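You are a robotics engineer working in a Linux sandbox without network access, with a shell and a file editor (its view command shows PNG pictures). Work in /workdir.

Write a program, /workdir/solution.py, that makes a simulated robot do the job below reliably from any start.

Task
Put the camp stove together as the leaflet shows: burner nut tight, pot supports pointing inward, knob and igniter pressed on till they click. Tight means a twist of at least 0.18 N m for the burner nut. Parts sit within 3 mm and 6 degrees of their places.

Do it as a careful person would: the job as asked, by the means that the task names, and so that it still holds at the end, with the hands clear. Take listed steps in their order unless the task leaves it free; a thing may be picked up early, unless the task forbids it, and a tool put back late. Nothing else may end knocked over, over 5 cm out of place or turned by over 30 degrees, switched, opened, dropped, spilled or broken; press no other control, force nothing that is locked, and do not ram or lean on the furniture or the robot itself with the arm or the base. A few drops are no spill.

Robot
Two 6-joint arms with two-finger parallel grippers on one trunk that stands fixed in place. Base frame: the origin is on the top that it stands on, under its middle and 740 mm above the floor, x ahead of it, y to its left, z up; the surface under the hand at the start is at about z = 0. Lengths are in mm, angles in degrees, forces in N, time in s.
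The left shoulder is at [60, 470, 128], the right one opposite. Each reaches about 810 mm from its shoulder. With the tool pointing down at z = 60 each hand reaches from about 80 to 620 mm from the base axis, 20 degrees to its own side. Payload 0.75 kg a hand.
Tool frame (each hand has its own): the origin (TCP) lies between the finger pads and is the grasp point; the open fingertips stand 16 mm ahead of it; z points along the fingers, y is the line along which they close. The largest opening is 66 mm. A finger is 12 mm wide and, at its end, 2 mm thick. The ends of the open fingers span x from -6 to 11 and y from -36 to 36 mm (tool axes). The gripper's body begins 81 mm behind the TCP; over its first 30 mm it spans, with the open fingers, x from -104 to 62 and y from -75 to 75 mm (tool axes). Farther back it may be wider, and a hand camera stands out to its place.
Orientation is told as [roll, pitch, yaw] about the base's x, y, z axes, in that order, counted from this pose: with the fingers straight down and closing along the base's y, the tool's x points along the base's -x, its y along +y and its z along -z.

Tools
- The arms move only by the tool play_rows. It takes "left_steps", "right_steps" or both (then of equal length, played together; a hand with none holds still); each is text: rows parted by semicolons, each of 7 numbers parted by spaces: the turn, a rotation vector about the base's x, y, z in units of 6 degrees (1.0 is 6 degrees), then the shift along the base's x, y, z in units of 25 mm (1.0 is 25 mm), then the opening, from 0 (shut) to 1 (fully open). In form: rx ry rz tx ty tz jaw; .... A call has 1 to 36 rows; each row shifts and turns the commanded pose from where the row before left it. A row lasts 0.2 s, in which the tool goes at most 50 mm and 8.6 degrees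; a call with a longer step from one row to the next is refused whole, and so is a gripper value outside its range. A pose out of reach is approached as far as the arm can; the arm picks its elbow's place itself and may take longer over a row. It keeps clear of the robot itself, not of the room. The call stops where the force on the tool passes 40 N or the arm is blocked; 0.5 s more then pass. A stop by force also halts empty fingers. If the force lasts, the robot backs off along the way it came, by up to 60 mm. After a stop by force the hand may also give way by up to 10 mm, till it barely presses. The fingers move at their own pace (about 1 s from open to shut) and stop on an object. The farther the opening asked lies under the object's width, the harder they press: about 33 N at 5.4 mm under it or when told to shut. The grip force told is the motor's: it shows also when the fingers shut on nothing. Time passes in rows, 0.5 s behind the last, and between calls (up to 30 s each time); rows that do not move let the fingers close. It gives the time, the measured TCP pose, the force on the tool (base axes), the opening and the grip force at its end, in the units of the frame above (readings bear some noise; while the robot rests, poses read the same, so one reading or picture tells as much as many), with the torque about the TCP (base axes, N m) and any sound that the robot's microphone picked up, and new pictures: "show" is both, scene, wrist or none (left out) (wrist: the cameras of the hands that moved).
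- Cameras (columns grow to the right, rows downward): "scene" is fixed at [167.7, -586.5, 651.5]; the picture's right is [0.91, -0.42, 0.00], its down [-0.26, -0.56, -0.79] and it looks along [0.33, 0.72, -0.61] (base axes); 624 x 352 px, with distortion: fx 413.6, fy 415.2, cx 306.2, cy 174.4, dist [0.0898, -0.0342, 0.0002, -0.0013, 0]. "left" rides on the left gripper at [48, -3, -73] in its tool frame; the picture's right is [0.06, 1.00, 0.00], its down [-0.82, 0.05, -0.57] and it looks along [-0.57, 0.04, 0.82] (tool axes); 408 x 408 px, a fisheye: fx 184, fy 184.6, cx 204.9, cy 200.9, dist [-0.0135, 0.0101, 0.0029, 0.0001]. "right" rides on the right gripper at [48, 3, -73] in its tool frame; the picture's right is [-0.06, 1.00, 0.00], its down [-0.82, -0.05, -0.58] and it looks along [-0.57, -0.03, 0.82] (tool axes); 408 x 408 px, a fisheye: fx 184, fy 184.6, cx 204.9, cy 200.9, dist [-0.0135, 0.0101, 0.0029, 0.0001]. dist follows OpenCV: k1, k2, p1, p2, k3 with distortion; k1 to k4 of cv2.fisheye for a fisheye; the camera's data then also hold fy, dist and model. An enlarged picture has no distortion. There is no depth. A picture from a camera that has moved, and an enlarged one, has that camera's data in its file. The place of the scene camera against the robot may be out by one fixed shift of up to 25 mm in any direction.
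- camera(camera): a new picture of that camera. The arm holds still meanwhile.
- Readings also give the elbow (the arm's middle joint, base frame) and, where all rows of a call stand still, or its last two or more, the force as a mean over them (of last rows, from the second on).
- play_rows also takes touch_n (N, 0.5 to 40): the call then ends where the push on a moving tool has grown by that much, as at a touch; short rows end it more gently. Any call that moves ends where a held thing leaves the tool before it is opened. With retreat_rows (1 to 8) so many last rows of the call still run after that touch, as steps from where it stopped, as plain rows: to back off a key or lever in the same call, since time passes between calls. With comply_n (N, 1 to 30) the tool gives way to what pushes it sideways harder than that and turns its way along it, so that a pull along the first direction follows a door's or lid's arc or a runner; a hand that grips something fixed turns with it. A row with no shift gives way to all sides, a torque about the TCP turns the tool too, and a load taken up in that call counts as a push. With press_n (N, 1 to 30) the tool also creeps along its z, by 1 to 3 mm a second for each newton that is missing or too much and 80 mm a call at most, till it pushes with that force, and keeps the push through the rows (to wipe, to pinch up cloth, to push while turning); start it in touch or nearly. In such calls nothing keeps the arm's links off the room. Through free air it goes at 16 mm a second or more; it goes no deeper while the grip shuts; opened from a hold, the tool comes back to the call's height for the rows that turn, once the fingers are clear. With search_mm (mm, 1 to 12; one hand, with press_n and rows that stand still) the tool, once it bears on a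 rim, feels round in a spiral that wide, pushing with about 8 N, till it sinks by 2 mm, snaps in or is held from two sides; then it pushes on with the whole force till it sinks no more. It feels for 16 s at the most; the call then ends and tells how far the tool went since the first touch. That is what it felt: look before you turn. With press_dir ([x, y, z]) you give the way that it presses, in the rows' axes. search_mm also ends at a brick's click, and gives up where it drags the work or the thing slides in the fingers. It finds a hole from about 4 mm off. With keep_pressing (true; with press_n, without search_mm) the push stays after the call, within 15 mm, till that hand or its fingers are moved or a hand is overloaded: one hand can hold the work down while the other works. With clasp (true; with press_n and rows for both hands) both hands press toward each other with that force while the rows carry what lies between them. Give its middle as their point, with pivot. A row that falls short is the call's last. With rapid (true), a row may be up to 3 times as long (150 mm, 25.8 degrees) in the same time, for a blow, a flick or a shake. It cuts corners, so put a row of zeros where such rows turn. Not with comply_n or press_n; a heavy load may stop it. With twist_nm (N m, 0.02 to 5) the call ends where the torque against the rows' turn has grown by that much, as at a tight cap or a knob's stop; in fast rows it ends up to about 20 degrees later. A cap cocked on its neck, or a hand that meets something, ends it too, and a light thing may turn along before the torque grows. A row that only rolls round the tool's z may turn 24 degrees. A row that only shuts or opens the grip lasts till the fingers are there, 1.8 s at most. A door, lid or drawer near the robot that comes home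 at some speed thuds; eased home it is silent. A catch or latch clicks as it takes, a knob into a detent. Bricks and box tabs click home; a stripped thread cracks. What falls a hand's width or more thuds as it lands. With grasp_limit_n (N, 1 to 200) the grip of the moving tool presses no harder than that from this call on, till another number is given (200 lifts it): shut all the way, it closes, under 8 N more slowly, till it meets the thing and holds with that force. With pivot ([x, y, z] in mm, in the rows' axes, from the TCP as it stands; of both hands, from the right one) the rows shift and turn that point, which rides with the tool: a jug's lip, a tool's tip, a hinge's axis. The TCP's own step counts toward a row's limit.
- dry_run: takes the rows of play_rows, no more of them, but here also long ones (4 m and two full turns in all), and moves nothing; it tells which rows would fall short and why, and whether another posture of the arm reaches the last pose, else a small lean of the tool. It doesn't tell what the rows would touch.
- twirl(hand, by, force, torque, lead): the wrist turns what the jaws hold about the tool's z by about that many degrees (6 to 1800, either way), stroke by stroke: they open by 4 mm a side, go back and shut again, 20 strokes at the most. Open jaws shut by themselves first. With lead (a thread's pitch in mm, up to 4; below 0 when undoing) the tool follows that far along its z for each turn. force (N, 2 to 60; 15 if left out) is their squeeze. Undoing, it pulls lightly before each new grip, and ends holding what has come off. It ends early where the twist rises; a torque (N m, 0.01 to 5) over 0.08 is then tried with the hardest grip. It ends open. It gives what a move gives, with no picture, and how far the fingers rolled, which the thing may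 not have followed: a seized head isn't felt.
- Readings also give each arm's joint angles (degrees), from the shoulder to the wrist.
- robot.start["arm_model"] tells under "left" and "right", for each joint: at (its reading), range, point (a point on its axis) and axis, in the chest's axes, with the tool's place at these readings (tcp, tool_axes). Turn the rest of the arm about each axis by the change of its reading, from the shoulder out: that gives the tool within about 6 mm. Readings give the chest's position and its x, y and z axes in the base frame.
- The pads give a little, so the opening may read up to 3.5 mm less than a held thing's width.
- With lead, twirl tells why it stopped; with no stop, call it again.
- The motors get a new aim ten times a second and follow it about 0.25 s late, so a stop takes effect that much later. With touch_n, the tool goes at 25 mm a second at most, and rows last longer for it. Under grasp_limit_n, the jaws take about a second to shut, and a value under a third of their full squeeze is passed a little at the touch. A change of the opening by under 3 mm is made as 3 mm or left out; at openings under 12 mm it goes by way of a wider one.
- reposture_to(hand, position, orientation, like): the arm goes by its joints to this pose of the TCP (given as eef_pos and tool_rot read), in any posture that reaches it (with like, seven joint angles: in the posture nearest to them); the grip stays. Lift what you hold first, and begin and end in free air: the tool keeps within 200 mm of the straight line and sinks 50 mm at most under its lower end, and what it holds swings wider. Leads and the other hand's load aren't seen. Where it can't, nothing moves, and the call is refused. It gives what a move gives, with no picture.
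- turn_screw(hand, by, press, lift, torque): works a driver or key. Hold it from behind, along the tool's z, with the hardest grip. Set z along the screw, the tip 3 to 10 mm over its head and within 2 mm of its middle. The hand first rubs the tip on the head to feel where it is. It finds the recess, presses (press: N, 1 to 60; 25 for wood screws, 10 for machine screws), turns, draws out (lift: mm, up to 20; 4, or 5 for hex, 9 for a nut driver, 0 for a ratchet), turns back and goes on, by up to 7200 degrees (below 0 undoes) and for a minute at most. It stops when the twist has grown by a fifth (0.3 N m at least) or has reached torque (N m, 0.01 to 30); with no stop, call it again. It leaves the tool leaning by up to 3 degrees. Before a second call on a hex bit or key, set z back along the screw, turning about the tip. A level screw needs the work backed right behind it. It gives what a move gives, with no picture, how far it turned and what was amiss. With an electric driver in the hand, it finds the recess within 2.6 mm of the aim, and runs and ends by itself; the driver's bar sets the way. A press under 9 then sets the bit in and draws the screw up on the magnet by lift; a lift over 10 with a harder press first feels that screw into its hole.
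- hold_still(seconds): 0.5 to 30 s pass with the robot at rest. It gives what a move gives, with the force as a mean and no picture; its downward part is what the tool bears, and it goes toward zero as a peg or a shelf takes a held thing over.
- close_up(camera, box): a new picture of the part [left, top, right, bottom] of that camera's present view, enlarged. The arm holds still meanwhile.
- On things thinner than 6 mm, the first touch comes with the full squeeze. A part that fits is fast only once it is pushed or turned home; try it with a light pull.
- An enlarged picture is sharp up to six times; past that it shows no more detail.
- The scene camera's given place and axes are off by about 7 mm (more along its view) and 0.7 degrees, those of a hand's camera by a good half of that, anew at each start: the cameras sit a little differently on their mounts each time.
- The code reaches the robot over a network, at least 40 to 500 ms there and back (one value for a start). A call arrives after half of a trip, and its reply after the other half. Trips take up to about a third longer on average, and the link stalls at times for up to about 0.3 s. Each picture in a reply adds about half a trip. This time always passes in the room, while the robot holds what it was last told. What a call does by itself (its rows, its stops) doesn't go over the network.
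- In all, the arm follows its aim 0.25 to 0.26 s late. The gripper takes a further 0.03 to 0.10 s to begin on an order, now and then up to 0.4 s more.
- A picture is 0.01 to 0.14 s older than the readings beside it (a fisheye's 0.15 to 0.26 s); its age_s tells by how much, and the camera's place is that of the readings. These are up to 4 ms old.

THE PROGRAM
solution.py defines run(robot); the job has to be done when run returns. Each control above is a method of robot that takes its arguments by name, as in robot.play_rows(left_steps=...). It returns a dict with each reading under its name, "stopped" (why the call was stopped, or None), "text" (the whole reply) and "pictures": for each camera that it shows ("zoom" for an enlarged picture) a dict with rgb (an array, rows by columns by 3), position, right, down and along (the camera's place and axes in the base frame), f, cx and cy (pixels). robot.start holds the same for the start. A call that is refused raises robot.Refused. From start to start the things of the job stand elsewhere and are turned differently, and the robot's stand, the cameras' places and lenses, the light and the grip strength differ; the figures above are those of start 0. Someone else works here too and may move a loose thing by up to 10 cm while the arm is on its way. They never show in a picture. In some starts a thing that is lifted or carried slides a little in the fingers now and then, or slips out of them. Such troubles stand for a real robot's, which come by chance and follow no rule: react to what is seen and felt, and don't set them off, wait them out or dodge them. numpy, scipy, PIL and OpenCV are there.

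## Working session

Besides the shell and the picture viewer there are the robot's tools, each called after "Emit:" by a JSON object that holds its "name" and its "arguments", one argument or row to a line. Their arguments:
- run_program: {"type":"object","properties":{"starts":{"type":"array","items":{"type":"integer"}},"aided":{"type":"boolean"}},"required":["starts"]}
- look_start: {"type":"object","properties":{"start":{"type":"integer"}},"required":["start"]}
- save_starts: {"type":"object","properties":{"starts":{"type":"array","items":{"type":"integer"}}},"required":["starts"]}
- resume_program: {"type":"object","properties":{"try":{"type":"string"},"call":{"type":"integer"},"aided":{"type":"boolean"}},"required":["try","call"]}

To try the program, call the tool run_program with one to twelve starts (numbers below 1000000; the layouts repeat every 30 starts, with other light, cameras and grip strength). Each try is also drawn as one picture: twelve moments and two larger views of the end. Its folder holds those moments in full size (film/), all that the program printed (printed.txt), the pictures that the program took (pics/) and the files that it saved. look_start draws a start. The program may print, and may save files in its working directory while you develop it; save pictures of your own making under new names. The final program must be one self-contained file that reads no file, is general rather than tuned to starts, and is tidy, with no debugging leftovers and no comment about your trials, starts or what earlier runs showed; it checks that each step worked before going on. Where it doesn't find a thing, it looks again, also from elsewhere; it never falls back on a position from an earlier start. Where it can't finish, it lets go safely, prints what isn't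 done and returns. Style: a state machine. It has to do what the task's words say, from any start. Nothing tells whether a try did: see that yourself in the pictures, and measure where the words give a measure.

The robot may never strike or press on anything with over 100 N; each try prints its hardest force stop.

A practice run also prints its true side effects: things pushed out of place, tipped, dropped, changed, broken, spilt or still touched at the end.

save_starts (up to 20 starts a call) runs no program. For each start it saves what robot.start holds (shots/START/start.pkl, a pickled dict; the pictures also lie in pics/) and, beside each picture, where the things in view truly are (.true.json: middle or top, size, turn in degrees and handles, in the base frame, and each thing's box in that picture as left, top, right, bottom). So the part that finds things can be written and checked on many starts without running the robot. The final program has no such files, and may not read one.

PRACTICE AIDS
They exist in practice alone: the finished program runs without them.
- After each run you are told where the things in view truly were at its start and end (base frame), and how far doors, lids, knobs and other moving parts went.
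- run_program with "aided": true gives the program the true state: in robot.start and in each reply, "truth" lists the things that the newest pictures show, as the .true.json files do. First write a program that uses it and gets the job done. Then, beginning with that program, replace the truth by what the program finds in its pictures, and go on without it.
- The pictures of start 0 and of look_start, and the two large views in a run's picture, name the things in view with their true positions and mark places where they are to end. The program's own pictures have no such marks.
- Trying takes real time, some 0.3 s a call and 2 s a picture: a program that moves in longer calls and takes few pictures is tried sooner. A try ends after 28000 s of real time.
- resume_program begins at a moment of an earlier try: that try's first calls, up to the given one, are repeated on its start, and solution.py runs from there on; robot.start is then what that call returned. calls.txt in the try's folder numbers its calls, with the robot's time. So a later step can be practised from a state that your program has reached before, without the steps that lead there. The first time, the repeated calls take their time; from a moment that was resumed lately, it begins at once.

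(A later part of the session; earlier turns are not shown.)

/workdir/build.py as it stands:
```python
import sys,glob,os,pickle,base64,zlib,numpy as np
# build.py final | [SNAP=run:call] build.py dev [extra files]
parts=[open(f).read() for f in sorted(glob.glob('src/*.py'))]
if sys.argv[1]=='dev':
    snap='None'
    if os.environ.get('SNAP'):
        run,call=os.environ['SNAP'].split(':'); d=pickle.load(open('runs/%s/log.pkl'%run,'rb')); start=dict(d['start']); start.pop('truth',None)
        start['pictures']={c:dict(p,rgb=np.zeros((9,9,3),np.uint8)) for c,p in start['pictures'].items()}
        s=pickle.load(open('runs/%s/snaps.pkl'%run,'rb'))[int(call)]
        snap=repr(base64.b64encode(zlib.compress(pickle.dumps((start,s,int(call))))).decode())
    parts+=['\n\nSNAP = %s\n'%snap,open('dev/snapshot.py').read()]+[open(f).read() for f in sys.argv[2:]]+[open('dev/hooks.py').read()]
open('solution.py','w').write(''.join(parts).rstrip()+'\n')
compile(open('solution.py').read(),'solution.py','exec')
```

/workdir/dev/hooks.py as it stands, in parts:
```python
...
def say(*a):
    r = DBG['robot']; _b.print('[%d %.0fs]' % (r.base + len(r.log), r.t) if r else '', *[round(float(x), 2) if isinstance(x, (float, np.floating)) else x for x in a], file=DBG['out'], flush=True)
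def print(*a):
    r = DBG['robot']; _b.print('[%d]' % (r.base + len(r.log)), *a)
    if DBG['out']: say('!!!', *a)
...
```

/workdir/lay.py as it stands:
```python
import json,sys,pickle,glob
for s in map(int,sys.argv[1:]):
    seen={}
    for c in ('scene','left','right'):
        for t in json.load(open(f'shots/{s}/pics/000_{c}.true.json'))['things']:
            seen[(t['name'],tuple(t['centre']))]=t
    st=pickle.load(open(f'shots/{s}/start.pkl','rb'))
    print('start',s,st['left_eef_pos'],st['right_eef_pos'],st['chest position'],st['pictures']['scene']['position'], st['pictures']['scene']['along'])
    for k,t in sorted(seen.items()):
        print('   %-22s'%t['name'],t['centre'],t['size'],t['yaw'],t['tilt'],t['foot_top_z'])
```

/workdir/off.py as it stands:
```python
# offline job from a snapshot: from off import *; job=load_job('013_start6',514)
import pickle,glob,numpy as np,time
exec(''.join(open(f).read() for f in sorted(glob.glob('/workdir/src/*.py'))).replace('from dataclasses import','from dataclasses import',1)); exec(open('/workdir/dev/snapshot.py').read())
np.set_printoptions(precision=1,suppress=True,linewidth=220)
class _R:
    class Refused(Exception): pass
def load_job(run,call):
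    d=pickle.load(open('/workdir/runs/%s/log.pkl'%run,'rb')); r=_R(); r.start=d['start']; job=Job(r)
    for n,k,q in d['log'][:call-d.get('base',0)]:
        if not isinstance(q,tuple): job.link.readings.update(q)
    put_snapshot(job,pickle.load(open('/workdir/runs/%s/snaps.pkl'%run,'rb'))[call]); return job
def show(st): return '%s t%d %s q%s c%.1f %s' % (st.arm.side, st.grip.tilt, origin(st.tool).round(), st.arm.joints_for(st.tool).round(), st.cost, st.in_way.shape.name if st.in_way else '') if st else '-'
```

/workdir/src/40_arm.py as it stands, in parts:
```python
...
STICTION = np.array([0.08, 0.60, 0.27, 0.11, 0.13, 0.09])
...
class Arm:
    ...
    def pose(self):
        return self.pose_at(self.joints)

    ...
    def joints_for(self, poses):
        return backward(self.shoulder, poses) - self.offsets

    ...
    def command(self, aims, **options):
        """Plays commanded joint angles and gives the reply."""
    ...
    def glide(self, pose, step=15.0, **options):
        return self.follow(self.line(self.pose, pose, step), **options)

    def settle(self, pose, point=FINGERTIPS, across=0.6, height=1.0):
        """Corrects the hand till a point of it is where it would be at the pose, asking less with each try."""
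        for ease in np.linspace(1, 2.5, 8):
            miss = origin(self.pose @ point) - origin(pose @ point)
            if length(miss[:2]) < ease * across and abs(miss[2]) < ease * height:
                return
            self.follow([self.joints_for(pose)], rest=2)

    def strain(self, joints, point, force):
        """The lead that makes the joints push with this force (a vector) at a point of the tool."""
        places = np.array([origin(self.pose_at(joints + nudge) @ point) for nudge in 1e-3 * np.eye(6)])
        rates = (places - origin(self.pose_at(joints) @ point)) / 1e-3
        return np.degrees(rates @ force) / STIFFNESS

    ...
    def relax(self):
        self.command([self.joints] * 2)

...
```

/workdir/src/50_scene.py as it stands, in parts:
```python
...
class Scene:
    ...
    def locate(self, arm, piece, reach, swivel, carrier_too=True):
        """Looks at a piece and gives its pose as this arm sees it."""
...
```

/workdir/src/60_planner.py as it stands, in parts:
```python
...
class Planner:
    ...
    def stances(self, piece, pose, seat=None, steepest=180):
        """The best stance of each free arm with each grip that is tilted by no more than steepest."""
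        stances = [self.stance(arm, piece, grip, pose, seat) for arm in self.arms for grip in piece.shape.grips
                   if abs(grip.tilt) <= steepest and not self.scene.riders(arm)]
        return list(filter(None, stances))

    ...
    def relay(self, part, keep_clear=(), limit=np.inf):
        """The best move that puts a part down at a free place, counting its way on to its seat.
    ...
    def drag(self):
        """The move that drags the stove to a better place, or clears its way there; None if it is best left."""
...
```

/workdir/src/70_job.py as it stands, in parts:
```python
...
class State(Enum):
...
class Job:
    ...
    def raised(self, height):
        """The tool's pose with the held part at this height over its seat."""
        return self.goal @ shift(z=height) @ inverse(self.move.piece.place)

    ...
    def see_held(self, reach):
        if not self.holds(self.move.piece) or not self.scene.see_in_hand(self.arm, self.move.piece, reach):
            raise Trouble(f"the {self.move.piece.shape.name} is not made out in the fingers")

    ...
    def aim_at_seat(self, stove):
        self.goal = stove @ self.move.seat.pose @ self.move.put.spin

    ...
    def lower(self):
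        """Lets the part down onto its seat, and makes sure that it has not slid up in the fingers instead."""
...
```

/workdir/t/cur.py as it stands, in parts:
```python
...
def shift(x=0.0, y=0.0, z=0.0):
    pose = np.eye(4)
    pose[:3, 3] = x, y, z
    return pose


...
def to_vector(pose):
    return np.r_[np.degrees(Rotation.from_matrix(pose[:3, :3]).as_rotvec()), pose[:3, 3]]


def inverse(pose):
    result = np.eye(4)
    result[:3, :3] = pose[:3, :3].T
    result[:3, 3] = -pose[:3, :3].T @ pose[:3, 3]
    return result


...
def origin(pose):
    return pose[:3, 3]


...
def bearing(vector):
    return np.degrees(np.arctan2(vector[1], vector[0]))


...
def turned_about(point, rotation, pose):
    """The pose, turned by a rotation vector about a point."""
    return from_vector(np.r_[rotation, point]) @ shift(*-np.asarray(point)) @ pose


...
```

View /workdir/runs/018_start1/film.png

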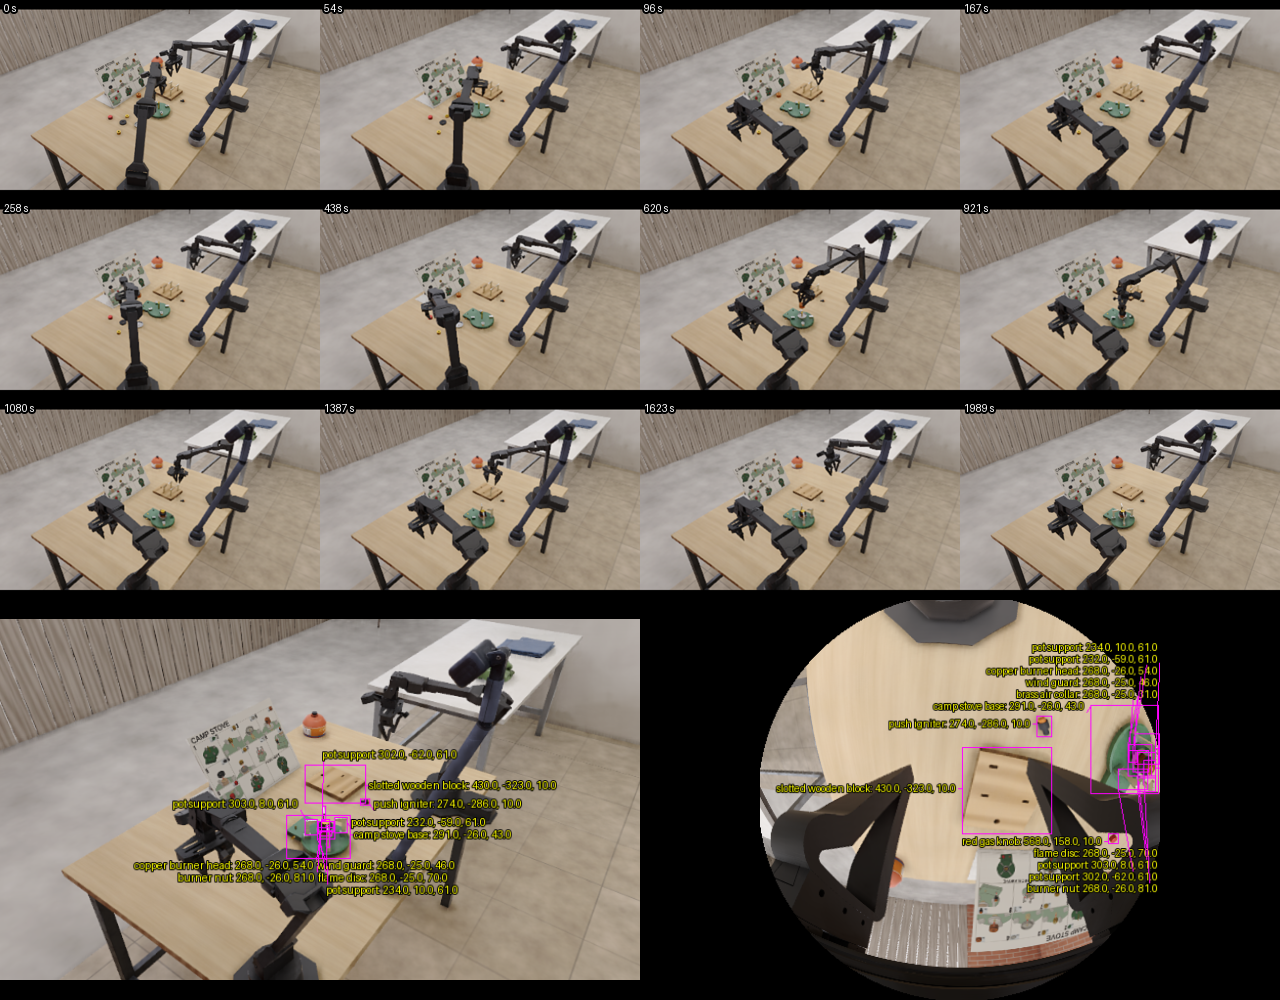

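```bash
cd /workdir && cat > t/a1.py <<'E'
from off import *
job=load_job('018_start1',595); sc=job.scene; pl=job.planner
ig=sc.igniter
print('stove',origin(sc.stove.pose),bearing(sc.stove.pose[:3,0]),'ig',origin(ig.pose),ig.pose[:3,2]*10,'block',origin(sc.block.pose),bearing(sc.block.pose[:3,0]))
print('takes'); [print('  ',show(s)) for s in pl.stances(ig,ig.pose)]
seat=ig.seats[0]
print('puts'); [print('  ',show(s)) for s in pl.stances(ig,sc.stove.pose@seat.pose,seat,45)]
t=time.time(); print(pl.drag(), time.time()-t)
t=time.time(); m=pl.relay(ig); print(m and (show(m.take),show(m.put)), time.time()-t)
print(pl.failures and [show(f) for f in pl.failures])
E
python3 - < t/a1.py
```

```text
stove [271.4 -27.7   0. ] 88.28764449171932 ig [ 290.  -278.3   10. ] [-8.2 -5.8  0. ] block [ 401.9 -321.5    0. ] 85.86079233275944
takes
puts
   left t40 [377. -57.  42.] q[-48.  53.  50. -38.  71.  83.] c1.3 
   left t-40 [380. -52.  37.] q[-48.  53.  51. -38.  71. -96.] c1.6 
   right t0 [377. -59.  40.] q[52. 38. 69.  1. 74. 10.] c0.1 
   right t10 [373. -60.  41.] q[  49.   40.   66.   10.   79. -115.] c0.2 
   right t20 [375. -61.  42.] q[  45.   38.   71.   22.   74. -104.] c0.2 
   right t30 [376. -63.  42.] q[  41.   37.   77.   33.   70. -104.] c0.3 
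   right t40 [379. -62.  42.] q[  39.   53.   50.   35.   98. -124.] c0.4 
   right t-15 [381. -60.  40.] q[48. 48. 51. 10. 93. 36.] c0.0 
   right t-45 [383. -66.  36.] q[36. 50. 59. 42. 92. 58.] c0.5 
   right t-40 [383. -64.  37.] q[39. 54. 49. 35. 99. 55.] c0.3 
None 15.831743717193604
None 0.2636735439300537
[]
```

```bash
cd /workdir && grep -E "PLAN|!!!" runs/018_start4/say.txt | cut -c1-190; python3 lay.py 4
```

```text
[73 125s] PLAN DRAG stove base table left t0 [196. 134.  76.] q[111.   2.  61.   1.] c0.0 -> left t0 [176.  47.  76.] q[92.  2. 67. -5.] c0.0
[84 148s] !!! drag: the stove base is not seen where it was
[92 161s] PLAN LIFT air collar seat left t10 [327. 309.  22.] q[134.   2.  35.  -5.] c0.0 -> left t10 [191. 121.  44.] q[119.   2.  43.  -3.] c0.1
[130 225s] PLAN LIFT wind guard seat left t0 [450. 278.  19.] q[97.  2. 57.  0.] c0.0 -> left t0 [193. 120.  59.] q[110.   2.  59. -53.] c0.0
[159 276s] PLAN LIFT burner head seat left t0 [381.  72.  29.] q[73.  2. 69. -4.] c0.0 -> left t0 [193. 120.  72.] q[108.   2.  61. -53.] c0.0
[190 327s] PLAN LIFT flame disc seat left t0 [303. 384.  17.] q[138.   2.  44.  -3.] c0.9 -> left t0 [193. 121.  84.] q[107.   2.  63. -53.] c0.0
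[217 370s] PLAN DRAG stove base table left t0 [193. 120.  93.] q[106.   2.  65. -53.] c0.3 -> left t0 [178.  49.  93.] q[ 90.   2.  70. -58.] c0.0
[230 395s] PLAN LIFT burner nut seat left t0 [613. 334.  18.] q[47.  2. 80. 73.] c0.4 -> left t0 [183.  52.  93.] q[91.  2. 70.  2.] c0.3
[262 451s] PLAN RUN_DOWN burner nut seat left t0 [182.  56. 101.] q[  91.    2.   71. -148.] c0.0 -> -
[358 634s] PLAN LIFT pot support seat right t0 [ 336. -214.   48.] q[109.  -1.  56. -34.] c0.0 -> right t0 [168.   1.  66.] q[79. -1. 70. -0.] c0.0
[387 686s] PLAN LIFT pot support seat right t0 [ 399. -231.   48.] q[100.  -1.  60. -41.] c0.0 -> right t0 [126.  69.  66.] q[55. -1. 80. 96.] c0.1
[420 742s] PLAN LIFT pot support seat right t0 [ 416. -153.   48.] q[ 82.  -1.  67. 145.] c0.3 -> right t0 [236.  43.  66.] q[ 56.  -1.  80. -96.] c0.1
[455 803s] !!! check: the pot support does not sit right
[458 808s] PLAN PRESS pot support seat right t0 [236.  44.  66.] q[ 56.  -1.  80. -96.] c0.1 -> -
[476 834s] !!! check: the pot support does not sit right
[479 839s] PLAN PRESS pot support seat right t0 [236.  44.  66.] q[ 55.  -1.  80. -96.] c0.1 -> -
[496 864s] !!! check: the pot support does not sit right
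[499 868s] PLAN PRESS pot support seat right t0 [236.  44.  66.] q[ 56.  -1.  80. -96.] c0.1 -> -
[516 894s] !!! check: the pot support does not sit right
[519 898s] PLAN PRESS pot support seat right t0 [236.  44.  66.] q[ 56.  -1.  80. -96.] c0.1 -> -
[538 926s] PLAN LIFT pot support seat right t15 [ 354. -133.   50.] q[104.   9.  45. -37.] c0.0 -> right t15 [195. 116.  68.] q[53. -1. 66. -0.] c0.3
[612 1044s] !!! tap: the pot support does not go in
[615 1052s] PLAN LIFT pot support seat right t16 [195. 116. 164.] q[36. -1. 83. -0.] c0.0 -> right t16 [196. 116.  66.] q[55. -1. 63. -0.] c1.0
[697 1171s] !!! tap: the pot support does not go in
[700 1179s] PLAN LIFT pot support seat right t17 [196. 118. 166.] q[37. -1. 81. -1.] c0.0 -> right t17 [196. 118.  65.] q[57. -1. 61. -2.] c1.7
[775 1286s] !!! tap: the pot support does not go in
[778 1293s] PLAN LIFT pot support seat right t17 [196. 115. 163.] q[38. -1. 81. -2.] c0.0 -> right t17 [196. 117.  65.] q[57. -1. 60. -2.] c2.4
[849 1393s] !!! tap: the pot support does not go in
[852 1402s] PLAN LIFT pot support seat right t18 [195. 116. 163.] q[41. -1. 78. -1.] c0.0 -> right t18 [196. 118.  65.] q[58. -1. 59. -1.] c3.1
[928 1509s] !!! tap: the pot support does not go in
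[931 1517s] PLAN LIFT pot support seat right t19 [195. 117. 161.] q[41. -1. 78. -1.] c0.0 -> right t19 [197. 120.  64.] q[59. -1. 58. -2.] c3.8
[1008 1627s] !!! tap: the pot support does not go in
[1011 1637s] PLAN LIFT pot support seat right t18 [198. 120. 163.] q[39. -1. 79. -2.] c0.0 -> right t18 [196. 119.  67.] q[58. -1. 60. -2.] c4.3
[1091 1751s] !!! tap: the pot support does not go in
[1094 1760s] PLAN LIFT pot support seat right t19 [196. 118. 167.] q[42. -1. 77. -2.] c0.0 -> right t19 [196. 119.  67.] q[58. -1. 59. -2.] c5.0
[1178 1877s] !!! tap: the pot support does not go in
[1181 1886s] PLAN LIFT pot support seat right t19 [198. 118. 162.] q[42. -1. 76. -2.] c0.0 -> right t19 [197. 121.  66.] q[59. -1. 57. -2.] c5.6
[1256 1992s] !!! tap: the pot support does not go in
[1259 2000s] PLAN LIFT pot support seat right t17 [195. 120. 166.] q[36. -1. 81. -2.] c0.0 -> right t17 [197. 121.  67.] q[56. -1. 61. -2.] c6.2
[1342 2131s] PLAN LIFT igniter table right t-90 [319. -60.  21.] q[ 82.  -1.  64. -25.] c0.0 -> right t-90 [371.  -1.  21.] q[ 50.  -1.  78. -64.] c0.1
[1358 2191s] PLAN LIFT igniter seat right t-45 [376. -11.  20.] q[  75.   50.   61. -105.] c0.7 -> right t-45 [214. -58.  36.] q[120.  70.  38.  65.] c0.9
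[1387 2241s] PLAN PRESS igniter seat right t0 [208. -45.  41.] q[ 91.  -1.  62. -41.] c0.0 -> -
[1406 2275s] PLAN LIFT gas knob seat left t0 [445. 355.  20.] q[106.   2.  54.   0.] c0.0 -> left t0 [262. -20.  41.] q[ 65.   2.  74. -23.] c0.0
[1411 2286s] !!! grip: the gas knob is not seen where it was
[1425 2308s] PLAN LIFT gas knob seat left t0 [476. 448.  20.] q[102.   2.  56.   4.] c0.0 -> left t0 [262. -20.  41.] q[ 65.   2.  74. -23.] c0.0
[1478 2402s] !!! The stove is put together.
start 4 [327.5, 259.8, 277.1] [349.9, -48.0, 216.6] [0.1, -0.1, 128.2] [-111.1  872.  1038.7] [ 0.3516 -0.5833 -0.7322]
   brass air collar       [329.0, 310.0, 9.0] [24.0, 23.0, 18.0] 175.0 0 [0.0, 18.0]
   burner nut             [616.0, 339.0, 6.0] [26.0, 25.0, 12.0] 18.0 0 [0.0, 12.0]
   camp stove base        [209.0, 118.0, 43.0] [160.0, 206.0, 85.0] 28.0 0 [0.0, 85.0]
   copper burner head     [383.0, 76.0, 12.0] [38.0, 36.0, 23.0] -50.0 0 [0.0, 23.0]
   flame disc             [303.0, 385.0, 5.0] [46.0, 44.0, 9.0] 165.0 0 [0.0, 9.0]
   leaflet                [706.0, 52.0, 133.0] [420.0, 193.0, 265.0] -97.0 0 [0.0, 265.0]
   pot support            [343.0, -207.0, 43.0] [40.0, 5.0, 74.0] -104.0 0 [6.0, 80.0]
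   pot support            [359.0, -141.0, 43.0] [40.0, 5.0, 74.0] 76.0 0 [6.0, 80.0]
   pot support            [407.0, -222.0, 43.0] [40.0, 5.0, 74.0] -104.0 0 [6.0, 80.0]
   pot support            [423.0, -156.0, 43.0] [40.0, 5.0, 74.0] 76.0 0 [6.0, 80.0]
   push igniter           [324.0, -56.0, 10.0] [20.0, 20.0, 33.0] -8.0 90 [-2.0, 22.0]
   red gas knob           [445.0, 358.0, 10.0] [30.0, 30.0, 19.0] -44.0 0 [0.0, 19.0]
   slotted wooden block   [415.0, -189.0, 10.0] [150.0, 180.0, 20.0] -104.0 0 [0.0, 20.0]
   wind guard             [450.0, 282.0, 7.0] [58.0, 58.0, 13.0] -58.0 0 [0.0, 13.0]
```

```bash
cd /workdir && cat taps.py; cut -c1-170 runs/018_start4/say.txt | awk -F'[][ ]' '$2>=538 && $2<=640'
```

```text
import re,sys,glob,numpy as np
def taps(run):
    L=[l for l in open('runs/%s/say.txt'%run) if 'truth' not in l]
    out=[];name=None;cur=None
    for l in L:
        m=re.search(r'PLAN \w+ (.*?) (seat|table) (\w+) t(-?\d+)',l)
        if m: name=m.group(1); side=m.group(3); out.append([name,side,m.group(4),l.split()[0],[]]) if m.group(2)=='seat' and ' LIFT ' in l else None
        if l.strip().endswith('] TAP'): cur=[]; out[-1][4].append(cur)
        elif re.search(r'\] [A-Z_]+$',l.strip()): 
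            if 'LOWER' in l and cur is not None: cur.append('ok')
            cur=None
        elif cur is not None and ' touch ' in l:
            v=np.array(re.search(r'touch \[(.*?)\]',l).group(1).split(),float); F=np.array(re.search(r'F \[(.*?)\]',l).group(1).split(),float); cur.append((v,F))
    return out
if __name__=='__main__':
  for run in sys.argv[1:]:
    for name,side,tilt,call,T in taps(run):
        print(run,call,name,side,tilt,len(T),' '.join('%s(%.1f,%.1f|%.1f)'%('*' if t[-1]=='ok' else '',*t[0][0][3:]) for t in T if t and t[0]!='ok'))
[538 926s]     see pot support 0.68 83 at [239.1  41.7  25.2] off [-0.6  0.   0.6 -0.6 -1.4  0.3]
[538 926s] PLAN LIFT pot support seat right t15 [ 354. -133.   50.] q[104.   9.  45. -37.] c0.0 -> right t15 [195. 116.  68.] q[53. -1. 66. -0.] c0.3
[538 926s] GRIP
[540 932s]     see pot support 0.88 96 at [ 354.7 -135.7    5.6] off [-1.1 -0.1 -0.  -2.2 -1.1 -0.4]
[542 935s]     see pot support 0.84 91 at [ 352.9 -135.1    5.6] off [ 0.2 -0.2  0.   0.1  2.  -0.4]
[544 942s]    settle [-0.4  0.3 -0.7]
[545 943s]    jaw 0 F [ 4.2  2.8 -0.5] tw -0.009 w 3.9
[545 943s] LIFT
[548 948s]     see pot support 0.74 74 at [ 351.4 -136.2  119.8] off [-0.2  0.  -0.1  0.5 -0.2  0.4]
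[548 948s] APPROACH
[550 954s]     see stove base 0.95 98 at [181.3  56.4   0.3] off [-0.3  0.3 -0.1 -0.3 -0.1  0.3]
[551 954s]     see pot support 0.70 70 at [196.1 117.6 117.6] off [-0.  -0.   0.  -0.3 -0.2  0.1]
[552 958s] ALIGN
[553 958s]     see stove base 0.90 75 at [181.6  56.3   0.7] off [-0.2  0.2 -0.   0.2 -0.2  0.7]
[554 958s]     see pot support 0.87 86 at [196.8 113.1  41.2] off [ 0.   0.4  0.  -1.   0.4  0.2]
[554 958s] TAP
[555 960s]    settle [0.4 0.3 1.9]
[556 963s]    touch [ 0.1 -0.3  0.2  0.   0.  15.4] F [ 0.5 -2.8  2.3] tw -0.016 w 3.9
[557 964s]    touch [ 0.1 -0.4  0.2  0.2  0.1 15.3] F [ -2.4 -12.7   1.4] tw -0.035 w 3.9
[558 966s] TAP
[558 966s]    settle [-0.3 -0.5  0.3]
[559 968s]    touch [ 0.1 -0.5  0.2  1.4 -0.1 18.7] F [0.7 0.7 2.2] tw 0.006 w 3.9
[560 970s]    touch [-0.2 -0.7  0.2  2.3 -0.5 16. ] F [ 0.4 -0.2  5.6] tw 0.037 w 3.9
[561 972s] TAP
[563 974s]    settle [0.2 0.4 0.5]
[564 976s]    touch [ 0.1 -0.3  0.2 -0.   1.1 15.4] F [1.9 5.6 6.4] tw 0.029 w 3.9
[565 978s] ALIGN
[566 978s]     see stove base 0.90 71 at [181.7  56.4   0.5] off [-0.3  0.2 -0.   0.1  0.   0.5]
[567 978s]     see pot support 0.84 83 at [194.3 113.   44.4] off [-0.1  0.9 -0.1 -1.6 -0.   0.4]
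[567 978s] TAP
[568 980s]    settle [ 0.3  0.5 -1.9]
[569 982s]    touch [-0.1 -0.3  0.   0.1 -0.4 16.5] F [0.8 5.5 6.4] tw 0.066 w 3.9
[570 983s] TAP
[571 984s]    settle [-0.2  0.1 -0.7]
[572 986s]    touch [-0.1 -0.7  0.3  1.3 -0.1 16.6] F [1.1 4.8 7.2] tw -0.005 w 3.9
[573 988s] TAP
[573 988s]    settle [ 0.5 -0.1 -1.9]
[574 990s]    touch [-0.1 -0.2 -0.1 -1.  -0.6 16.6] F [-2.7 -7.8  3.2] tw 0.055 w 3.9
[575 992s]    touch [-0.  -0.5 -0.  -1.  -0.5 16.3] F [-0.1 -0.3 10.1] tw -0.024 w 3.9
[576 993s] ALIGN
[577 993s]     see stove base 0.89 73 at [181.6  56.3   0.3] off [-0.2  0.2  0.  -0.  -0.   0.3]
[578 993s]     see pot support 0.82 81 at [195.7 113.7  47.3] off [ 0.   0.4  0.1 -0.4 -0.   0.1]
[578 993s] TAP
[579 995s]    settle [ 0.3  0.6 -0.4]
[580 997s]    touch [ 0.  -0.8 -0.1  1.8  0.1 16.6] F [ 0.9  7.5 10.1] tw 0.055 w 3.9
[581 999s] TAP
[581 999s]    settle [-0.6  0.2 -0.3]
[582 1001s]    touch [-0.1 -0.6 -0.1  0.8 -0.7 16.6] F [ 1.6  6.5 10.8] tw -0.022 w 3.9
[583 1002s] TAP
[584 1003s]    settle [ 0.2 -0.1  0.4]
[585 1005s]    touch [ 0.1 -0.5 -0.  -0.1  0.8 16.6] F [1.6 5.9 7.4] tw 0.040 w 3.9
[586 1007s] ALIGN
[587 1007s]     see stove base 0.89 69 at [181.5  56.4   0.6] off [-0.2  0.2  0.  -0.1  0.1  0.6]
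[588 1007s]     see pot support 0.80 79 at [194.9 112.8  42.2] off [-0.   0.1  0.  -0.  -0.1 -0. ]
[588 1007s] TAP
[589 1010s]    settle [-0.3  0.5  1.2]
[590 1012s]    touch [ 0.1 -0.8  0.1  1.4  0.1 16.3] F [0.4 1.1 4.7] tw -0.064 w 3.9
[591 1014s] TAP
[591 1014s]    settle [-0.  -0.6 -1.9]
[592 1016s]    touch [ 0.   0.1 -0.2 -2.3 -0.3 14.8] F [-0.3 -1.4  0.4] tw -0.005 w 3.9
[593 1018s]    touch [ 0.   0.1 -0.2 -2.2 -0.2 14.2] F [-0.9 -1.1  4.1] tw -0.011 w 3.9
[594 1019s] TAP
[596 1022s]    settle [ 0.2 -0.4 -2.2]
[597 1024s]    touch [ 0.2  0.1  0.  -2.  -0.1 15.3] F [-0.7 -3.1  7.4] tw -0.026 w 3.9
[598 1025s] ALIGN
[599 1025s]     see stove base 0.89 71 at [181.4  56.2   0.7] off [-0.3  0.3 -0.  -0.2 -0.1  0.7]
[600 1025s]     see pot support 0.79 79 at [195.  114.1  45.1] off [ 0.  -0.  -0.   0.1  0.   0. ]
[600 1025s] TAP
[601 1029s]    settle [ 0.4 -0.4  0.7]
[602 1031s]    touch [-0.1 -0.8  0.   2.7  0.2 16.1] F [0.3 1.8 8. ] tw 0.000 w 3.9
[603 1032s] TAP
[604 1033s]    settle [-0.1  0.  -2. ]
[605 1035s]    touch [ 0.  -0.2  0.1 -1.5  0.6 15.6] F [ 2.3 13.2  0.5] tw -0.005 w 3.9
[606 1037s]    touch [ 0.3 -0.1 -0.1 -2.4  0.2 12.2] F [-0.2 -2.6  1.3] tw 0.030 w 3.9
[607 1039s] TAP
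[608 1040s]    settle [0.7 0.2 1.4]
[609 1042s]    touch [-0.3 -0.7 -0.   2.7 -0.7 16.5] F [0.9 6.5 9.6] tw -0.002 w 3.9
[610 1044s] ALIGN
[611 1044s]     see stove base 0.89 69 at [181.5  56.3   0.8] off [-0.2  0.3 -0.   0.1 -0.   0.8]
[612 1044s]     see pot support 0.81 81 at [195.1 115.5  40.8] off [ 0.  -0.2  0.1  0.5  0.  -0.2]
[612 1044s] TAP
[612 1044s] !!! tap: the pot support does not go in
[612 1044s] RECOVER
[615 1052s] PLAN LIFT pot support seat right t16 [195. 116. 164.] q[36. -1. 83. -0.] c0.0 -> right t16 [196. 116.  66.] q[55. -1. 63. -0.] c1.0
[615 1052s] LIFT
[617 1053s]     see pot support 0.80 80 at [194.9 116.1 121.3] off [ 0.  -0.6 -0.2  1.6 -0.4 -0.3]
[617 1053s] APPROACH
[619 1055s]     see stove base 0.95 107 at [181.3  56.7   0.8] off [-0.2  0.3  0.   0.   0.5  0.8]
[620 1055s]     see pot support 0.74 74 at [194.  115.  117.1] off [ 0.  -0.2 -0.   0.7  0.  -0.2]
[621 1060s] ALIGN
[622 1060s]     see stove base 0.92 76 at [181.7  56.5   0.6] off [-0.3  0.2 -0.   0.2 -0.4  0.6]
[623 1060s]     see pot support 0.75 74 at [194.1 113.3  46.7] off [-0.   0.5  0.  -1.7  0.4  0.4]
[623 1060s] TAP
[624 1064s]    settle [ 0.2 -0.4  0.5]
[625 1065s]    touch [ 0.1 -0.6 -0.1  1.1 -0.3 16.2] F [ 2.3 12.1  2.5] tw 0.059 w 3.9
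[626 1068s]    touch [ 0.1 -1.2 -0.2  2.2 -0.3 16.1] F [-1.6 -4.9  4.7] tw 0.023 w 3.9
[627 1069s] TAP
[628 1070s]    settle [ 0.3 -0.7  0.9]
[629 1072s]    touch [ 0.1 -0.6 -0.1  1.1  0.1 16.3] F [-0.2 -0.6  6.6] tw 0.015 w 3.9
[630 1074s] TAP
[630 1074s]    settle [-0.1  0.7 -1. ]
[631 1076s]    touch [-0.1 -0.1  0.1 -0.   0.  16. ] F [ 2.6 10.5  2.1] tw -0.007 w 3.9
[632 1078s]    touch [-0.1 -0.5  0.1 -0.2  0.  16. ] F [1.7 8.5 5.1] tw -0.039 w 3.9
[633 1079s] ALIGN
[634 1079s]     see stove base 0.91 72 at [181.8  56.5   0.6] off [-0.2  0.2  0.   0.1 -0.1  0.6]
[635 1079s]     see pot support 0.80 79 at [194.5 113.9  44.6] off [-0.   0.2  0.  -0.9 -0.   0.3]
[635 1079s] TAP
[636 1083s]    settle [ 0.  -0.3  1.1]
[637 1085s]    touch [-0.  -0.5 -0.   1.7  0.1 16.2] F [0.1 6.  9.5] tw 0.028 w 3.9
[638 1086s] TAP
```

```bash
cd /workdir && cat dev/snapshot.py && cat dev/e8.py && cat ed.py && python3 taps.py 018_start4 018_start1 | cut -c1-330 | grep -v "^.*support right 1[6-9]"
```

```text
# ---- snapshots of what the job knows, for resumed runs
def _pieces(j): s = j.scene; return [s.stove, s.block, s.leaflet] + s.parts
def take_snapshot(j):
    things = _pieces(j) + j.arms
    return dict(arms=[{k: np.array(getattr(a, k)) for k in ('told_mount', 'fingers_mount', 'mount', 'offsets', 'aim', 'jaw', 'wood')} for a in j.arms],
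                job={k: getattr(j, k) for k in ('prepared', 'calibrated', 'inspected')}, arm=j.arms.index(j.arm),
                pieces=[dict(carrier=None if p.carrier is None else things.index(p.carrier), place=p.place, lost=p.lost, firm=p.firm, home=p.home,
                             seat=None if p.seat is None else list(p.seats).index(p.seat)) for p in _pieces(j)])
def put_snapshot(j, s):
    things = _pieces(j) + j.arms
    for a, d in zip(j.arms, s['arms']):
        for k, v in d.items(): setattr(a, k, float(v) if k == 'jaw' else v)
    for k, v in s['job'].items(): setattr(j, k, v)
    j.arm = j.arms[s['arm']]
    for p, d in zip(_pieces(j), s['pieces']):
        p.carrier = None if d['carrier'] is None else things[d['carrier']]
        p.place, p.lost, p.firm, p.home = d['place'], d['lost'], d['firm'], d['home']
        p.seat = None if d['seat'] is None else p.seats[d['seat']]
def run(robot):
    link=Link(robot); arms=[Arm(link,'left'),Arm(link,'right')]
    for a in arms: go(a,park(a))
    a=arms[0]
    for P in (shift(30,250,140)@pointing_down(-97,40),shift(250,100,140)@pointing_down(-158,40)):
        say(a.slack(P)); go(a,P); v=a.look()
        im=cv2.resize(v.picture['rgb'],None,fx=2,fy=2,interpolation=cv2.INTER_CUBIC)[...,::-1].copy()
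        for z in (0,50,100,150,200,250,300):
            for u in v.pixels(np.eye(4),edge_arc((0,0,z),50,24)[:,:3]): cv2.circle(im,tuple(int(x) for x in u*2),2,(0,255,0) if z%100 else (0,0,255),-1)
        cv2.imwrite('trunk%d.png'%P[0,3],im)
    go(a,park(a))
def sub(path, old, new, count=1):
    s=open(path).read(); assert old in s, (path, old); open(path,'w').write(s.replace(old,new,count))
def between(path, a, b, new):
    s=open(path).read(); i=s.index(a); j=s.index(b,i) if b else len(s); open(path,'w').write(s[:i]+new+s[j:])
G,SH,V,A,SC,P,J=['/workdir/src/'+n+'.py' for n in '10_geometry 20_shapes 30_vision 40_arm 50_scene 60_planner 70_job'.split()]
018_start4 [92 air collar left 10 3 (2.0,1.0|62.0) (1.3,-0.7|61.9) *(-0.5,-0.8|60.3)
018_start4 [130 wind guard left 0 1 *(-0.1,-0.3|42.6)
018_start4 [159 burner head left 0 1 *(-0.9,-0.4|39.5)
018_start4 [190 flame disc left 0 1 *(-0.5,0.1|16.1)
018_start4 [230 burner nut left 0 2 (1.5,1.4|10.3) *(1.0,-1.0|9.9)
018_start4 [358 pot support right 0 1 *(0.1,0.4|12.1)
018_start4 [387 pot support right 0 2 (0.4,-0.4|15.0) *(0.2,-0.2|14.2)
018_start4 [420 pot support right 0 1 *(0.2,0.2|13.1)
018_start4 [538 pot support right 15 16 (0.0,0.0|15.4) (1.4,-0.1|18.7) (-0.0,1.1|15.4) (0.1,-0.4|16.5) (1.3,-0.1|16.6) (-1.0,-0.6|16.6) (1.8,0.1|16.6) (0.8,-0.7|16.6) (-0.1,0.8|16.6) (1.4,0.1|16.3) (-2.3,-0.3|14.8) (-2.0,-0.1|15.3) (2.7,0.2|16.1) (-1.5,0.6|15.6) (2.7,-0.7|16.5)
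018_start4 [1358 igniter right -45 2 (-0.6,1.2|13.2) *(0.4,-0.0|9.7)
018_start4 [1406 gas knob left 0 0 
018_start4 [1425 gas knob left 0 1 *(-0.1,-0.3|10.8)
018_start1 [83 air collar left 30 0 
018_start1 [102 air collar left 30 0 
018_start1 [133 air collar left 0 0 
018_start1 [154 air collar left 10 0 
018_start1 [165 air collar left 10 1 *(0.5,0.6|62.6)
018_start1 [196 wind guard left 0 1 *(-0.8,-0.2|42.9)
018_start1 [229 burner head right 20 1 *(0.6,0.1|40.6)
018_start1 [260 flame disc left 0 1 *(0.5,-1.2|16.7)
018_start1 [292 burner nut left 10 1 *(1.0,-0.7|9.2)
018_start1 [423 pot support right 0 1 *(-0.1,-0.1|11.9)
018_start1 [451 pot support right 0 1 *(-0.4,0.4|13.7)
018_start1 [480 pot support right 0 7 (0.4,-1.4|16.2) (-0.1,0.3|15.3) (1.3,-1.7|16.2) (-0.4,0.5|15.0) (-1.3,-0.4|15.6) (-0.3,-0.2|16.1) *(-0.3,1.1|12.7)
018_start1 [549 pot support right 0 4 (0.8,1.2|15.6) (-0.0,0.3|14.4) (0.2,-1.2|16.1) *(-0.3,0.1|13.7)
```

```bash
cd /workdir && cat > dev/x2.py <<'E'


def leaning(job, corner, share, inset, height, tilts):
    sx, sy = np.sign(corner[:2])
    turn = share * np.array([-sy * tilts[1], sx * tilts[0], 0])
    pose = shift(-sx * inset[0], -sy * inset[1], height) @ turned_about(corner, turn, np.eye(4))
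    return job.goal @ pose @ inverse(job.move.piece.place)

def trial(job, bias, signs, tilts=(10, 12), inset=(3, 2), side=2.0, down=2.0):
    arm, part, seat = job.arm, job.move.piece, job.move.seat
    true_goal = job.goal
    job.goal = true_goal @ shift(*bias)
    corner = np.array([7 * signs[0], 2.5 * signs[1], 0])
    point = part.place @ shift(*corner)
    def where(): return np.r_[to_vector(inverse(true_goal) @ part.pose)[:2], origin(inverse(true_goal) @ arm.pose @ point) - corner]
    P = lambda share, ins, h: leaning(job, corner, share, ins, h, tilts)
    arm.glide(P(1, inset, 20), step=5, rest=2)
    arm.settle(P(1, inset, 18.5), point, across=1.0, height=2.0)
    arm.glide(P(1, inset, 12.5), step=2.5, rest=1, touching=True)
    w1 = where()
    force = job.goal[:3, :3] @ (signs[0] * side, signs[1] * side, -down)
    def strained(pose, f):
        q = arm.joints_for(pose); s = arm.strain(q, point, f)
        return q + s + np.clip(3 * s, -STICTION, STICTION)
    a0, a1 = arm.aim, strained(P(1, (0, 0), 12), force)
    arm.command([a0 + (a1 - a0) * min(1, k / 6) for k in range(1, 9)])
    w2 = where()
    arm.command([strained(P(s, (0, 0), 12 - 2 * (1 - s)), force) for s in np.linspace(0.9, 0, 10)] + [strained(P(0, (0, 0), 10), force)] * 2)
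    w3 = where()
    a0, a1 = arm.aim, strained(P(0, (0, 0), 7), (0, 0, -2))
    arm.command([a0 + (a1 - a0) * min(1, k / 5) for k in range(1, 8)])
    w4 = where()
    ok = w4[4] < 11.5 and abs(w4[2]) < 5 and abs(w4[3]) < 4
    say('TRIAL', 'ok' if ok else 'NO', np.array(bias), signs, tilts, side, down, '|', w1, w2, w3, w4, 'w', arm.width)
    job.goal = true_goal
    arm.relax()
    arm.glide(shift(z=24 - w4[4]) @ arm.pose, step=3, rest=1, touching=True)
    arm.glide(job.raised(24), step=5, rest=2)
    old = job.scene.stove.pose; held = part.place
    job.aim_at_seat(job.scene.locate(arm, job.scene.stove, 8, swivel=9)); job.see_held(3)
    say('TRIAL    stove moved', to_vector(inverse(old) @ job.scene.stove.pose)[2:5], 'slid', to_vector(inverse(held) @ part.place))

def experiment(job):
    state = State.PLAN
    while state is not State.TAP:
        state = getattr(job, state.name.lower())()
    rng = np.random.default_rng(1)
    for side, down in ((2, 1), (1, 1), (3, 2)):
        for signs in ((1, 1), (1, -1), (-1, 1), (-1, -1)):
            for rep in range(2):
                trial(job, rng.uniform(-1, 1, 3) * (2, 1, 1.5), signs, side=side, down=down)
E
SNAP=018_start4:358 python3 build.py dev dev/x2.py
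```

```text
(no output)
```

Emit:
{"name": "resume_program", "arguments": {
  "try": "018_start4",
  "call": 358,
  "aided": true
}}

```text
start 4: the program ran to its end; ended at 1138 s after 281 calls; force stops 0; side effects: stove arm2 is still touched; picture: runs/019_start4/film.png
truly, at the start (base frame, mm): camp stove base middle [209.0, 118.0, 43.0], turned 28.0 degrees; brass air collar middle [329.0, 310.0, 9.0], turned 175.0 degrees; wind guard middle [450.0, 282.0, 7.0], turned -58.0 degrees; copper burner head middle [383.0, 76.0, 12.0], turned -50.0 degrees; flame disc middle [303.0, 385.0, 5.0], turned 165.0 degrees; pot support middle [359.0, -141.0, 43.0], turned 76.0 degrees; pot support middle [343.0, -207.0, 43.0], turned -104.0 degrees; pot support middle [423.0, -156.0, 43.0], turned 76.0 degrees; pot support middle [407.0, -222.0, 43.0], turned -104.0 degrees; burner nut middle [616.0, 339.0, 6.0], turned 18.0 degrees; red gas knob middle [445.0, 358.0, 10.0], turned -44.0 degrees; push igniter middle [324.0, -56.0, 10.0], turned -8.0 degrees; slotted wooden block middle [415.0, -189.0, 10.0], turned -104.0 degrees; leaflet middle [706.0, 52.0, 133.0], turned -97.0 degrees
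truly, at the end (base frame, mm): camp stove base middle [199.0, 25.0, 43.0], turned 35.0 degrees; brass air collar middle [186.0, 44.0, 31.0], turned 148.0 degrees; wind guard middle [187.0, 44.0, 46.0], turned -45.0 degrees; copper burner head middle [186.0, 44.0, 54.0], turned -17.0 degrees; flame disc middle [187.0, 44.0, 70.0], turned 165.0 degrees; pot support middle [359.0, -141.0, 43.0], turned 77.0 degrees; pot support middle [177.0, -4.0, 86.0], turned -99.0 degrees; pot support middle [422.0, -156.0, 43.0], turned 77.0 degrees; pot support middle [406.0, -222.0, 43.0], turned -103.0 degrees; burner nut middle [186.0, 44.0, 81.0], turned 19.0 degrees; red gas knob middle [445.0, 358.0, 10.0], turned -44.0 degrees; push igniter middle [324.0, -56.0, 10.0], turned -8.0 degrees; slotted wooden block middle [414.0, -189.0, 10.0], turned -103.0 degrees
cpu 38 s, 281 calls
```

```bash
cd /workdir && grep -E "TRIAL|!!!|<" runs/019_start4/say.txt | sed 's/TRIAL//; s/^\[[0-9 s]*\]//' | cut -c1-220 | tr -s ' '
```

```text
 NO [ 0. 0.9 -1.1] (1, 1) (10, 12) 2 1 | [-12. 10.5 -3.9 -1.5 14.9] [-11. 9.8 0.2 0.1 12. ] [ 1.1 -0.7 5.2 6.4 10.5] [ 0.4 -1.1 4.8 5.8 4.6] w 3.9
 stove moved [ 2.3 -0.9 -5.4] slid [ 0. 1.3 0.1 -0.7 -0. 0. ]
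 ok [ 1.8 -0.4 -0.2] (1, 1) (10, 12) 2 1 | [-12.2 9.9 -1.2 -1.6 14.7] [-10.8 9.8 0. -0.1 10.9] [ 1.6 -0.6 5.1 4.2 10. ] [ 0.2 -0.9 4.7 3.4 3.5] w 3.9
 stove moved [ 1.5 -1.6 -3.8] slid [ 0.1 2.6 -0.1 -1.5 0.2 0. ]
 NO [ 1.3 -0.2 0.1] (1, -1) (10, 12) 2 1 | [11.9 10.1 -1.6 0.8 15.5] [10.8 9.9 0.9 -1.3 14.7] [ -2.4 -1.5 8. -21.8 8.8] [-0.5 -0.7 4.4 -9.2 4.8] w 3.9
 stove moved [-0. 0.1 0.1] slid [-0. 0.4 -0.2 -0.2 -0.1 0. ]
 ok [-1.9 0.5 0.1] (1, -1) (10, 12) 2 1 | [12. 10.2 -5.6 2.5 15.4] [10.6 10.1 -2.1 -0.4 13.5] [-1. 0.1 0.8 -1.7 12.4] [-0. -0.6 0.7 -0.4 3.9] w 3.9
 stove moved [-0.4 -0.6 -0.3] slid [ 0.1 0.5 0.1 -0.3 -0. -0. ]
 ok [-0.7 0.6 -0.6] (-1, 1) (10, 12) 2 1 | [-12. -9.6 0.2 -0.2 13. ] [-10.8 -9.8 -0.1 0.1 11.9] [ 0.9 0.2 -3.3 1.1 8.7] [ 0.1 0.7 -3.5 0.5 8.2] w 3.9
 stove moved [ 0. -0. 0.] slid [ 0.1 -6.5 -0.1 3.6 0.1 0.5]
 ok [-0.2 -0.7 -0.3] (-1, 1) (10, 12) 2 1 | [-12.2 -9.9 1.7 -2.3 15.3] [-10.8 -10. 0. 0.3 13. ] [ 0.9 0.3 -3.8 1.1 9. ] [-0.1 0.5 -4. 0.5 8.7] w 3.9
 stove moved [-0. 0.1 -0.2] slid [-0.1 -7.1 0.1 4.5 -0.1 0.9]
 NO [-1.2 -0.5 0.8] (-1, -1) (10, 12) 2 1 | [12. -9.6 0. 1.6 15.4] [10.4 -9.2 -1.7 -1.8 15.6] [ -2.5 0.5 -7.7 -20.4 5.6] [-0.6 -0.8 0.2 -9.9 0.4] w 3.9
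 stove moved [-0.1 -0. -0.3] slid [-0.3 -6.6 0.2 5.3 -0.3 1.1]
 NO [-0.9 -0. 1.4] (-1, -1) (10, 12) 2 1 | [12.1 -9.6 0.8 1.5 16.1] [ 9.7 -8.7 -4.4 -21.5 14.6] [ -2.2 0.4 -7.5 -19.2 7.5] [ -0.5 -1. 0.9 -10. 1. ] w 3.9
 stove moved [0. 0.2 0.2] slid [-0. -0. -0.5 -2.5 0.2 -0.6]
 ok [1.8 0.4 0.1] (1, 1) (10, 12) 1 1 | [-11.9 10.7 -3.9 -0.5 14.3] [-11.7 10.5 -1.5 -0.2 13.4] [ 0.5 0.6 2.5 1.1 12.5] [0.3 0.1 2.3 1. 6.4] w 3.9
 stove moved [ 0.6 -1.2 -1.3] slid [ 0.1 0.4 0.2 2.9 -0.2 0.9]
 ok [-0.9 -0.7 1.4] (1, 1) (10, 12) 1 1 | [-12.3 10.4 -4.5 -2.6 15.3] [-11.7 10.1 -1.5 -0.3 14.3] [ 0.4 -0.3 3.7 0.2 11.2] [-0.1 -0.8 3.5 -0.5 5.7] w 3.9
 stove moved [-0.1 0.1 0.1] slid [ 0.2 0.4 -0.1 -0.5 0.1 -0.1]
 ok [ 0.1 -0.8 0.4] (1, -1) (10, 12) 1 1 | [12.1 10.1 -3.8 2.1 15.5] [12. 10.2 -2.2 -0.3 14.2] [-0.2 -0.1 3.5 -0.6 10.3] [ 0.1 -0.7 3.7 -0.4 4.4] w 3.9
 stove moved [ 0.1 0.1 -0.2] slid [ 0.1 0.7 -0.1 -1.4 0.1 -0.2]
 ok [1.1 0.2 1.3] (1, -1) (10, 12) 1 1 | [12.3 10.3 -1.5 2.5 15.7] [11.7 9.8 1.9 -0.4 13. ] [-0. 0.3 3.4 -1. 12.5] [ 0.1 -0.1 3.6 -1. 8.2] w 3.9
 stove moved [-0.2 -0.7 -0.3] slid [-0.2 0.6 -0.4 2.9 -0.3 0.7]
 NO [-1.8 0.1 -0.1] (-1, 1) (10, 12) 1 1 | [-12.4 -9.5 -0.5 -1.3 20.4] [-11.2 -9.1 -5.9 2.1 19.6] [ 0.5 1.4 -9.4 4.2 19.9] [ 0.6 1.9 -9.4 3.9 19.9] w 3.9
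 stove moved [ 0. -0.2 0.2] slid [-0.2 -1.1 0.9 -5. 0.2 -3.6]
 ok [-1.8 0.3 1.1] (-1, 1) (10, 12) 1 1 | [-12.3 -9.6 1.1 -1.2 14.4] [-11.6 -9.8 -0.3 -0.3 13.1] [-0. -0.4 -1.7 0.5 5.4] [-0.1 -0.2 -1.7 0.3 4.2] w 3.9
 stove moved [-0. 0.1 -0.1] slid [-0. -1.9 0.1 1.3 0.1 0. ]
 ok [ 0.4 -0.5 1. ] (-1, -1) (10, 12) 1 1 | [11.9 -9.4 0.6 1. 16. ] [11. -9.7 -0.2 -0.3 13.6] [-0.5 -0.4 -1.9 -0.4 6.5] [-0. -0.1 -1.7 -0.4 5.2] w 3.9
 stove moved [0. 0.3 0.1] slid [-0.2 -3.1 -0.3 1.6 -0.1 0.2]
 NO [0. 0. 0.8] (-1, -1) (10, 12) 1 1 | [12.1 -9.9 1.8 3.3 15.4] [11.2 -9.5 -1.1 -8.3 14.9] [ -0.6 -0.4 -2.2 -10. 5.4] [-0.4 -1. 2. -9.9 1.8] w 3.9
 stove moved [ 0. -0.1 -0.2] slid [-0.1 0. -0.5 -0.1 0. -0. ]
 ok [-1.4 0.6 0.5] (1, 1) (10, 12) 3 2 | [-12.3 10. -5.2 -1.1 14. ] [-10.5 9.5 -2.2 0.5 13.6] [ 1.7 -0.9 2. 0.8 10.7] [-0.1 -0.9 1.6 0.1 4.4] w 3.9
 stove moved [-0. -0.2 -0. ] slid [ 0.1 1.5 0.1 -0.2 0. 2.6]
 ok [ 1.1 -0.6 0.9] (1, 1) (10, 12) 3 2 | [-12.2 10.7 -2.9 -2.4 17.3] [-10.3 9.7 2. 0.6 13.6] [ 1.7 -0.3 3.9 1.1 12.9] [ 0.1 -0.3 3.4 0. 11.5] w 3.9
 stove moved [0. 0.2 0.2] slid [ 0. 4.1 0. -2. -0. 0.8]
 ok [-1.2 -0.8 1.1] (1, -1) (10, 12) 3 2 | [12.1 10.5 -5.1 0.8 17.6] [10.3 10.1 0.4 -1.6 15.3] [-1.5 0. 1.9 -1.8 12.6] [-0.2 -0.4 2.4 -0.6 7.2] w 3.9
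 stove moved [-0. 0. -0.2] slid [-0.1 -1.5 -0.7 1.3 -0. -4.5]
 NO [ 1.4 0.8 -0.1] (1, -1) (10, 12) 3 2 | [12.3 10. -2.1 3.3 13.4] [10.5 9.2 2.7 -0.7 9.6] [-1.8 -0.9 6.4 -3.9 7.9] [-0.2 -0.8 5.9 -2.7 7.4] w 3.9
 stove moved [-1.1 -2.3 -0.7] slid [ 0.5 5.9 0.8 -4.3 0.2 2.1]
 NO [-0.9 -1. 0.4] (-1, 1) (10, 12) 3 2 | [-12.1 -9.9 0.5 -2.3 15.3] [-10.1 -9.9 -1.9 1. 14.1] [ 1.4 0.8 -7.3 1.1 11. ] [ 0. 1. -7.4 0.2 10.8] w 3.9
 stove moved [ 0. 0.1 -0.1] slid [ 0.3 -21.2 -0.3 9.9 0.1 5.8]
 NO [ 0.9 0.7 -0.7] (-1, 1) (10, 12) 3 2 | [-11.9 -9.5 2.9 0.1 14.3] [-11. -9.7 1.9 0.7 14.3] [ 0.6 0.8 -4.3 1.1 11.8] [-0.1 1. -4.3 0.6 11.6] w 3.9
 stove moved [-0.1 0.3 -0.2] slid [ -0.6 -11.3 -0.7 8.4 -0.3 -2.1]
 NO [-1.1 0.3 0.9] (-1, -1) (10, 12) 3 2 | [11.8 -9.9 0.7 2. 15. ] [ 9.9 -8.8 -4.8 -20.5 14.2] [ -1.5 -0.7 -4.4 -21. 4.5] [-0.4 -1.4 1.6 -9.1 -0.2] w 3.9
 stove moved [ 0. 0. -0.6] slid [-0.1 -1. 0.1 0.6 -0. -0.1]
 NO [ 1.9 -0.7 -0.1] (-1, -1) (10, 12) 3 2 | [ 12.1 -10. 3.6 1.4 14.5] [ 10.4 -9. -1.1 -22.5 12.8] [ -1.1 -0.9 0.1 -20.9 3.5] [-0.3 -1.3 4.5 -9.4 -0.6] w 3.9
 stove moved [-0. 0.4 -0.5] slid [-0. -1.6 0.1 -1.1 0. 0.5]
```

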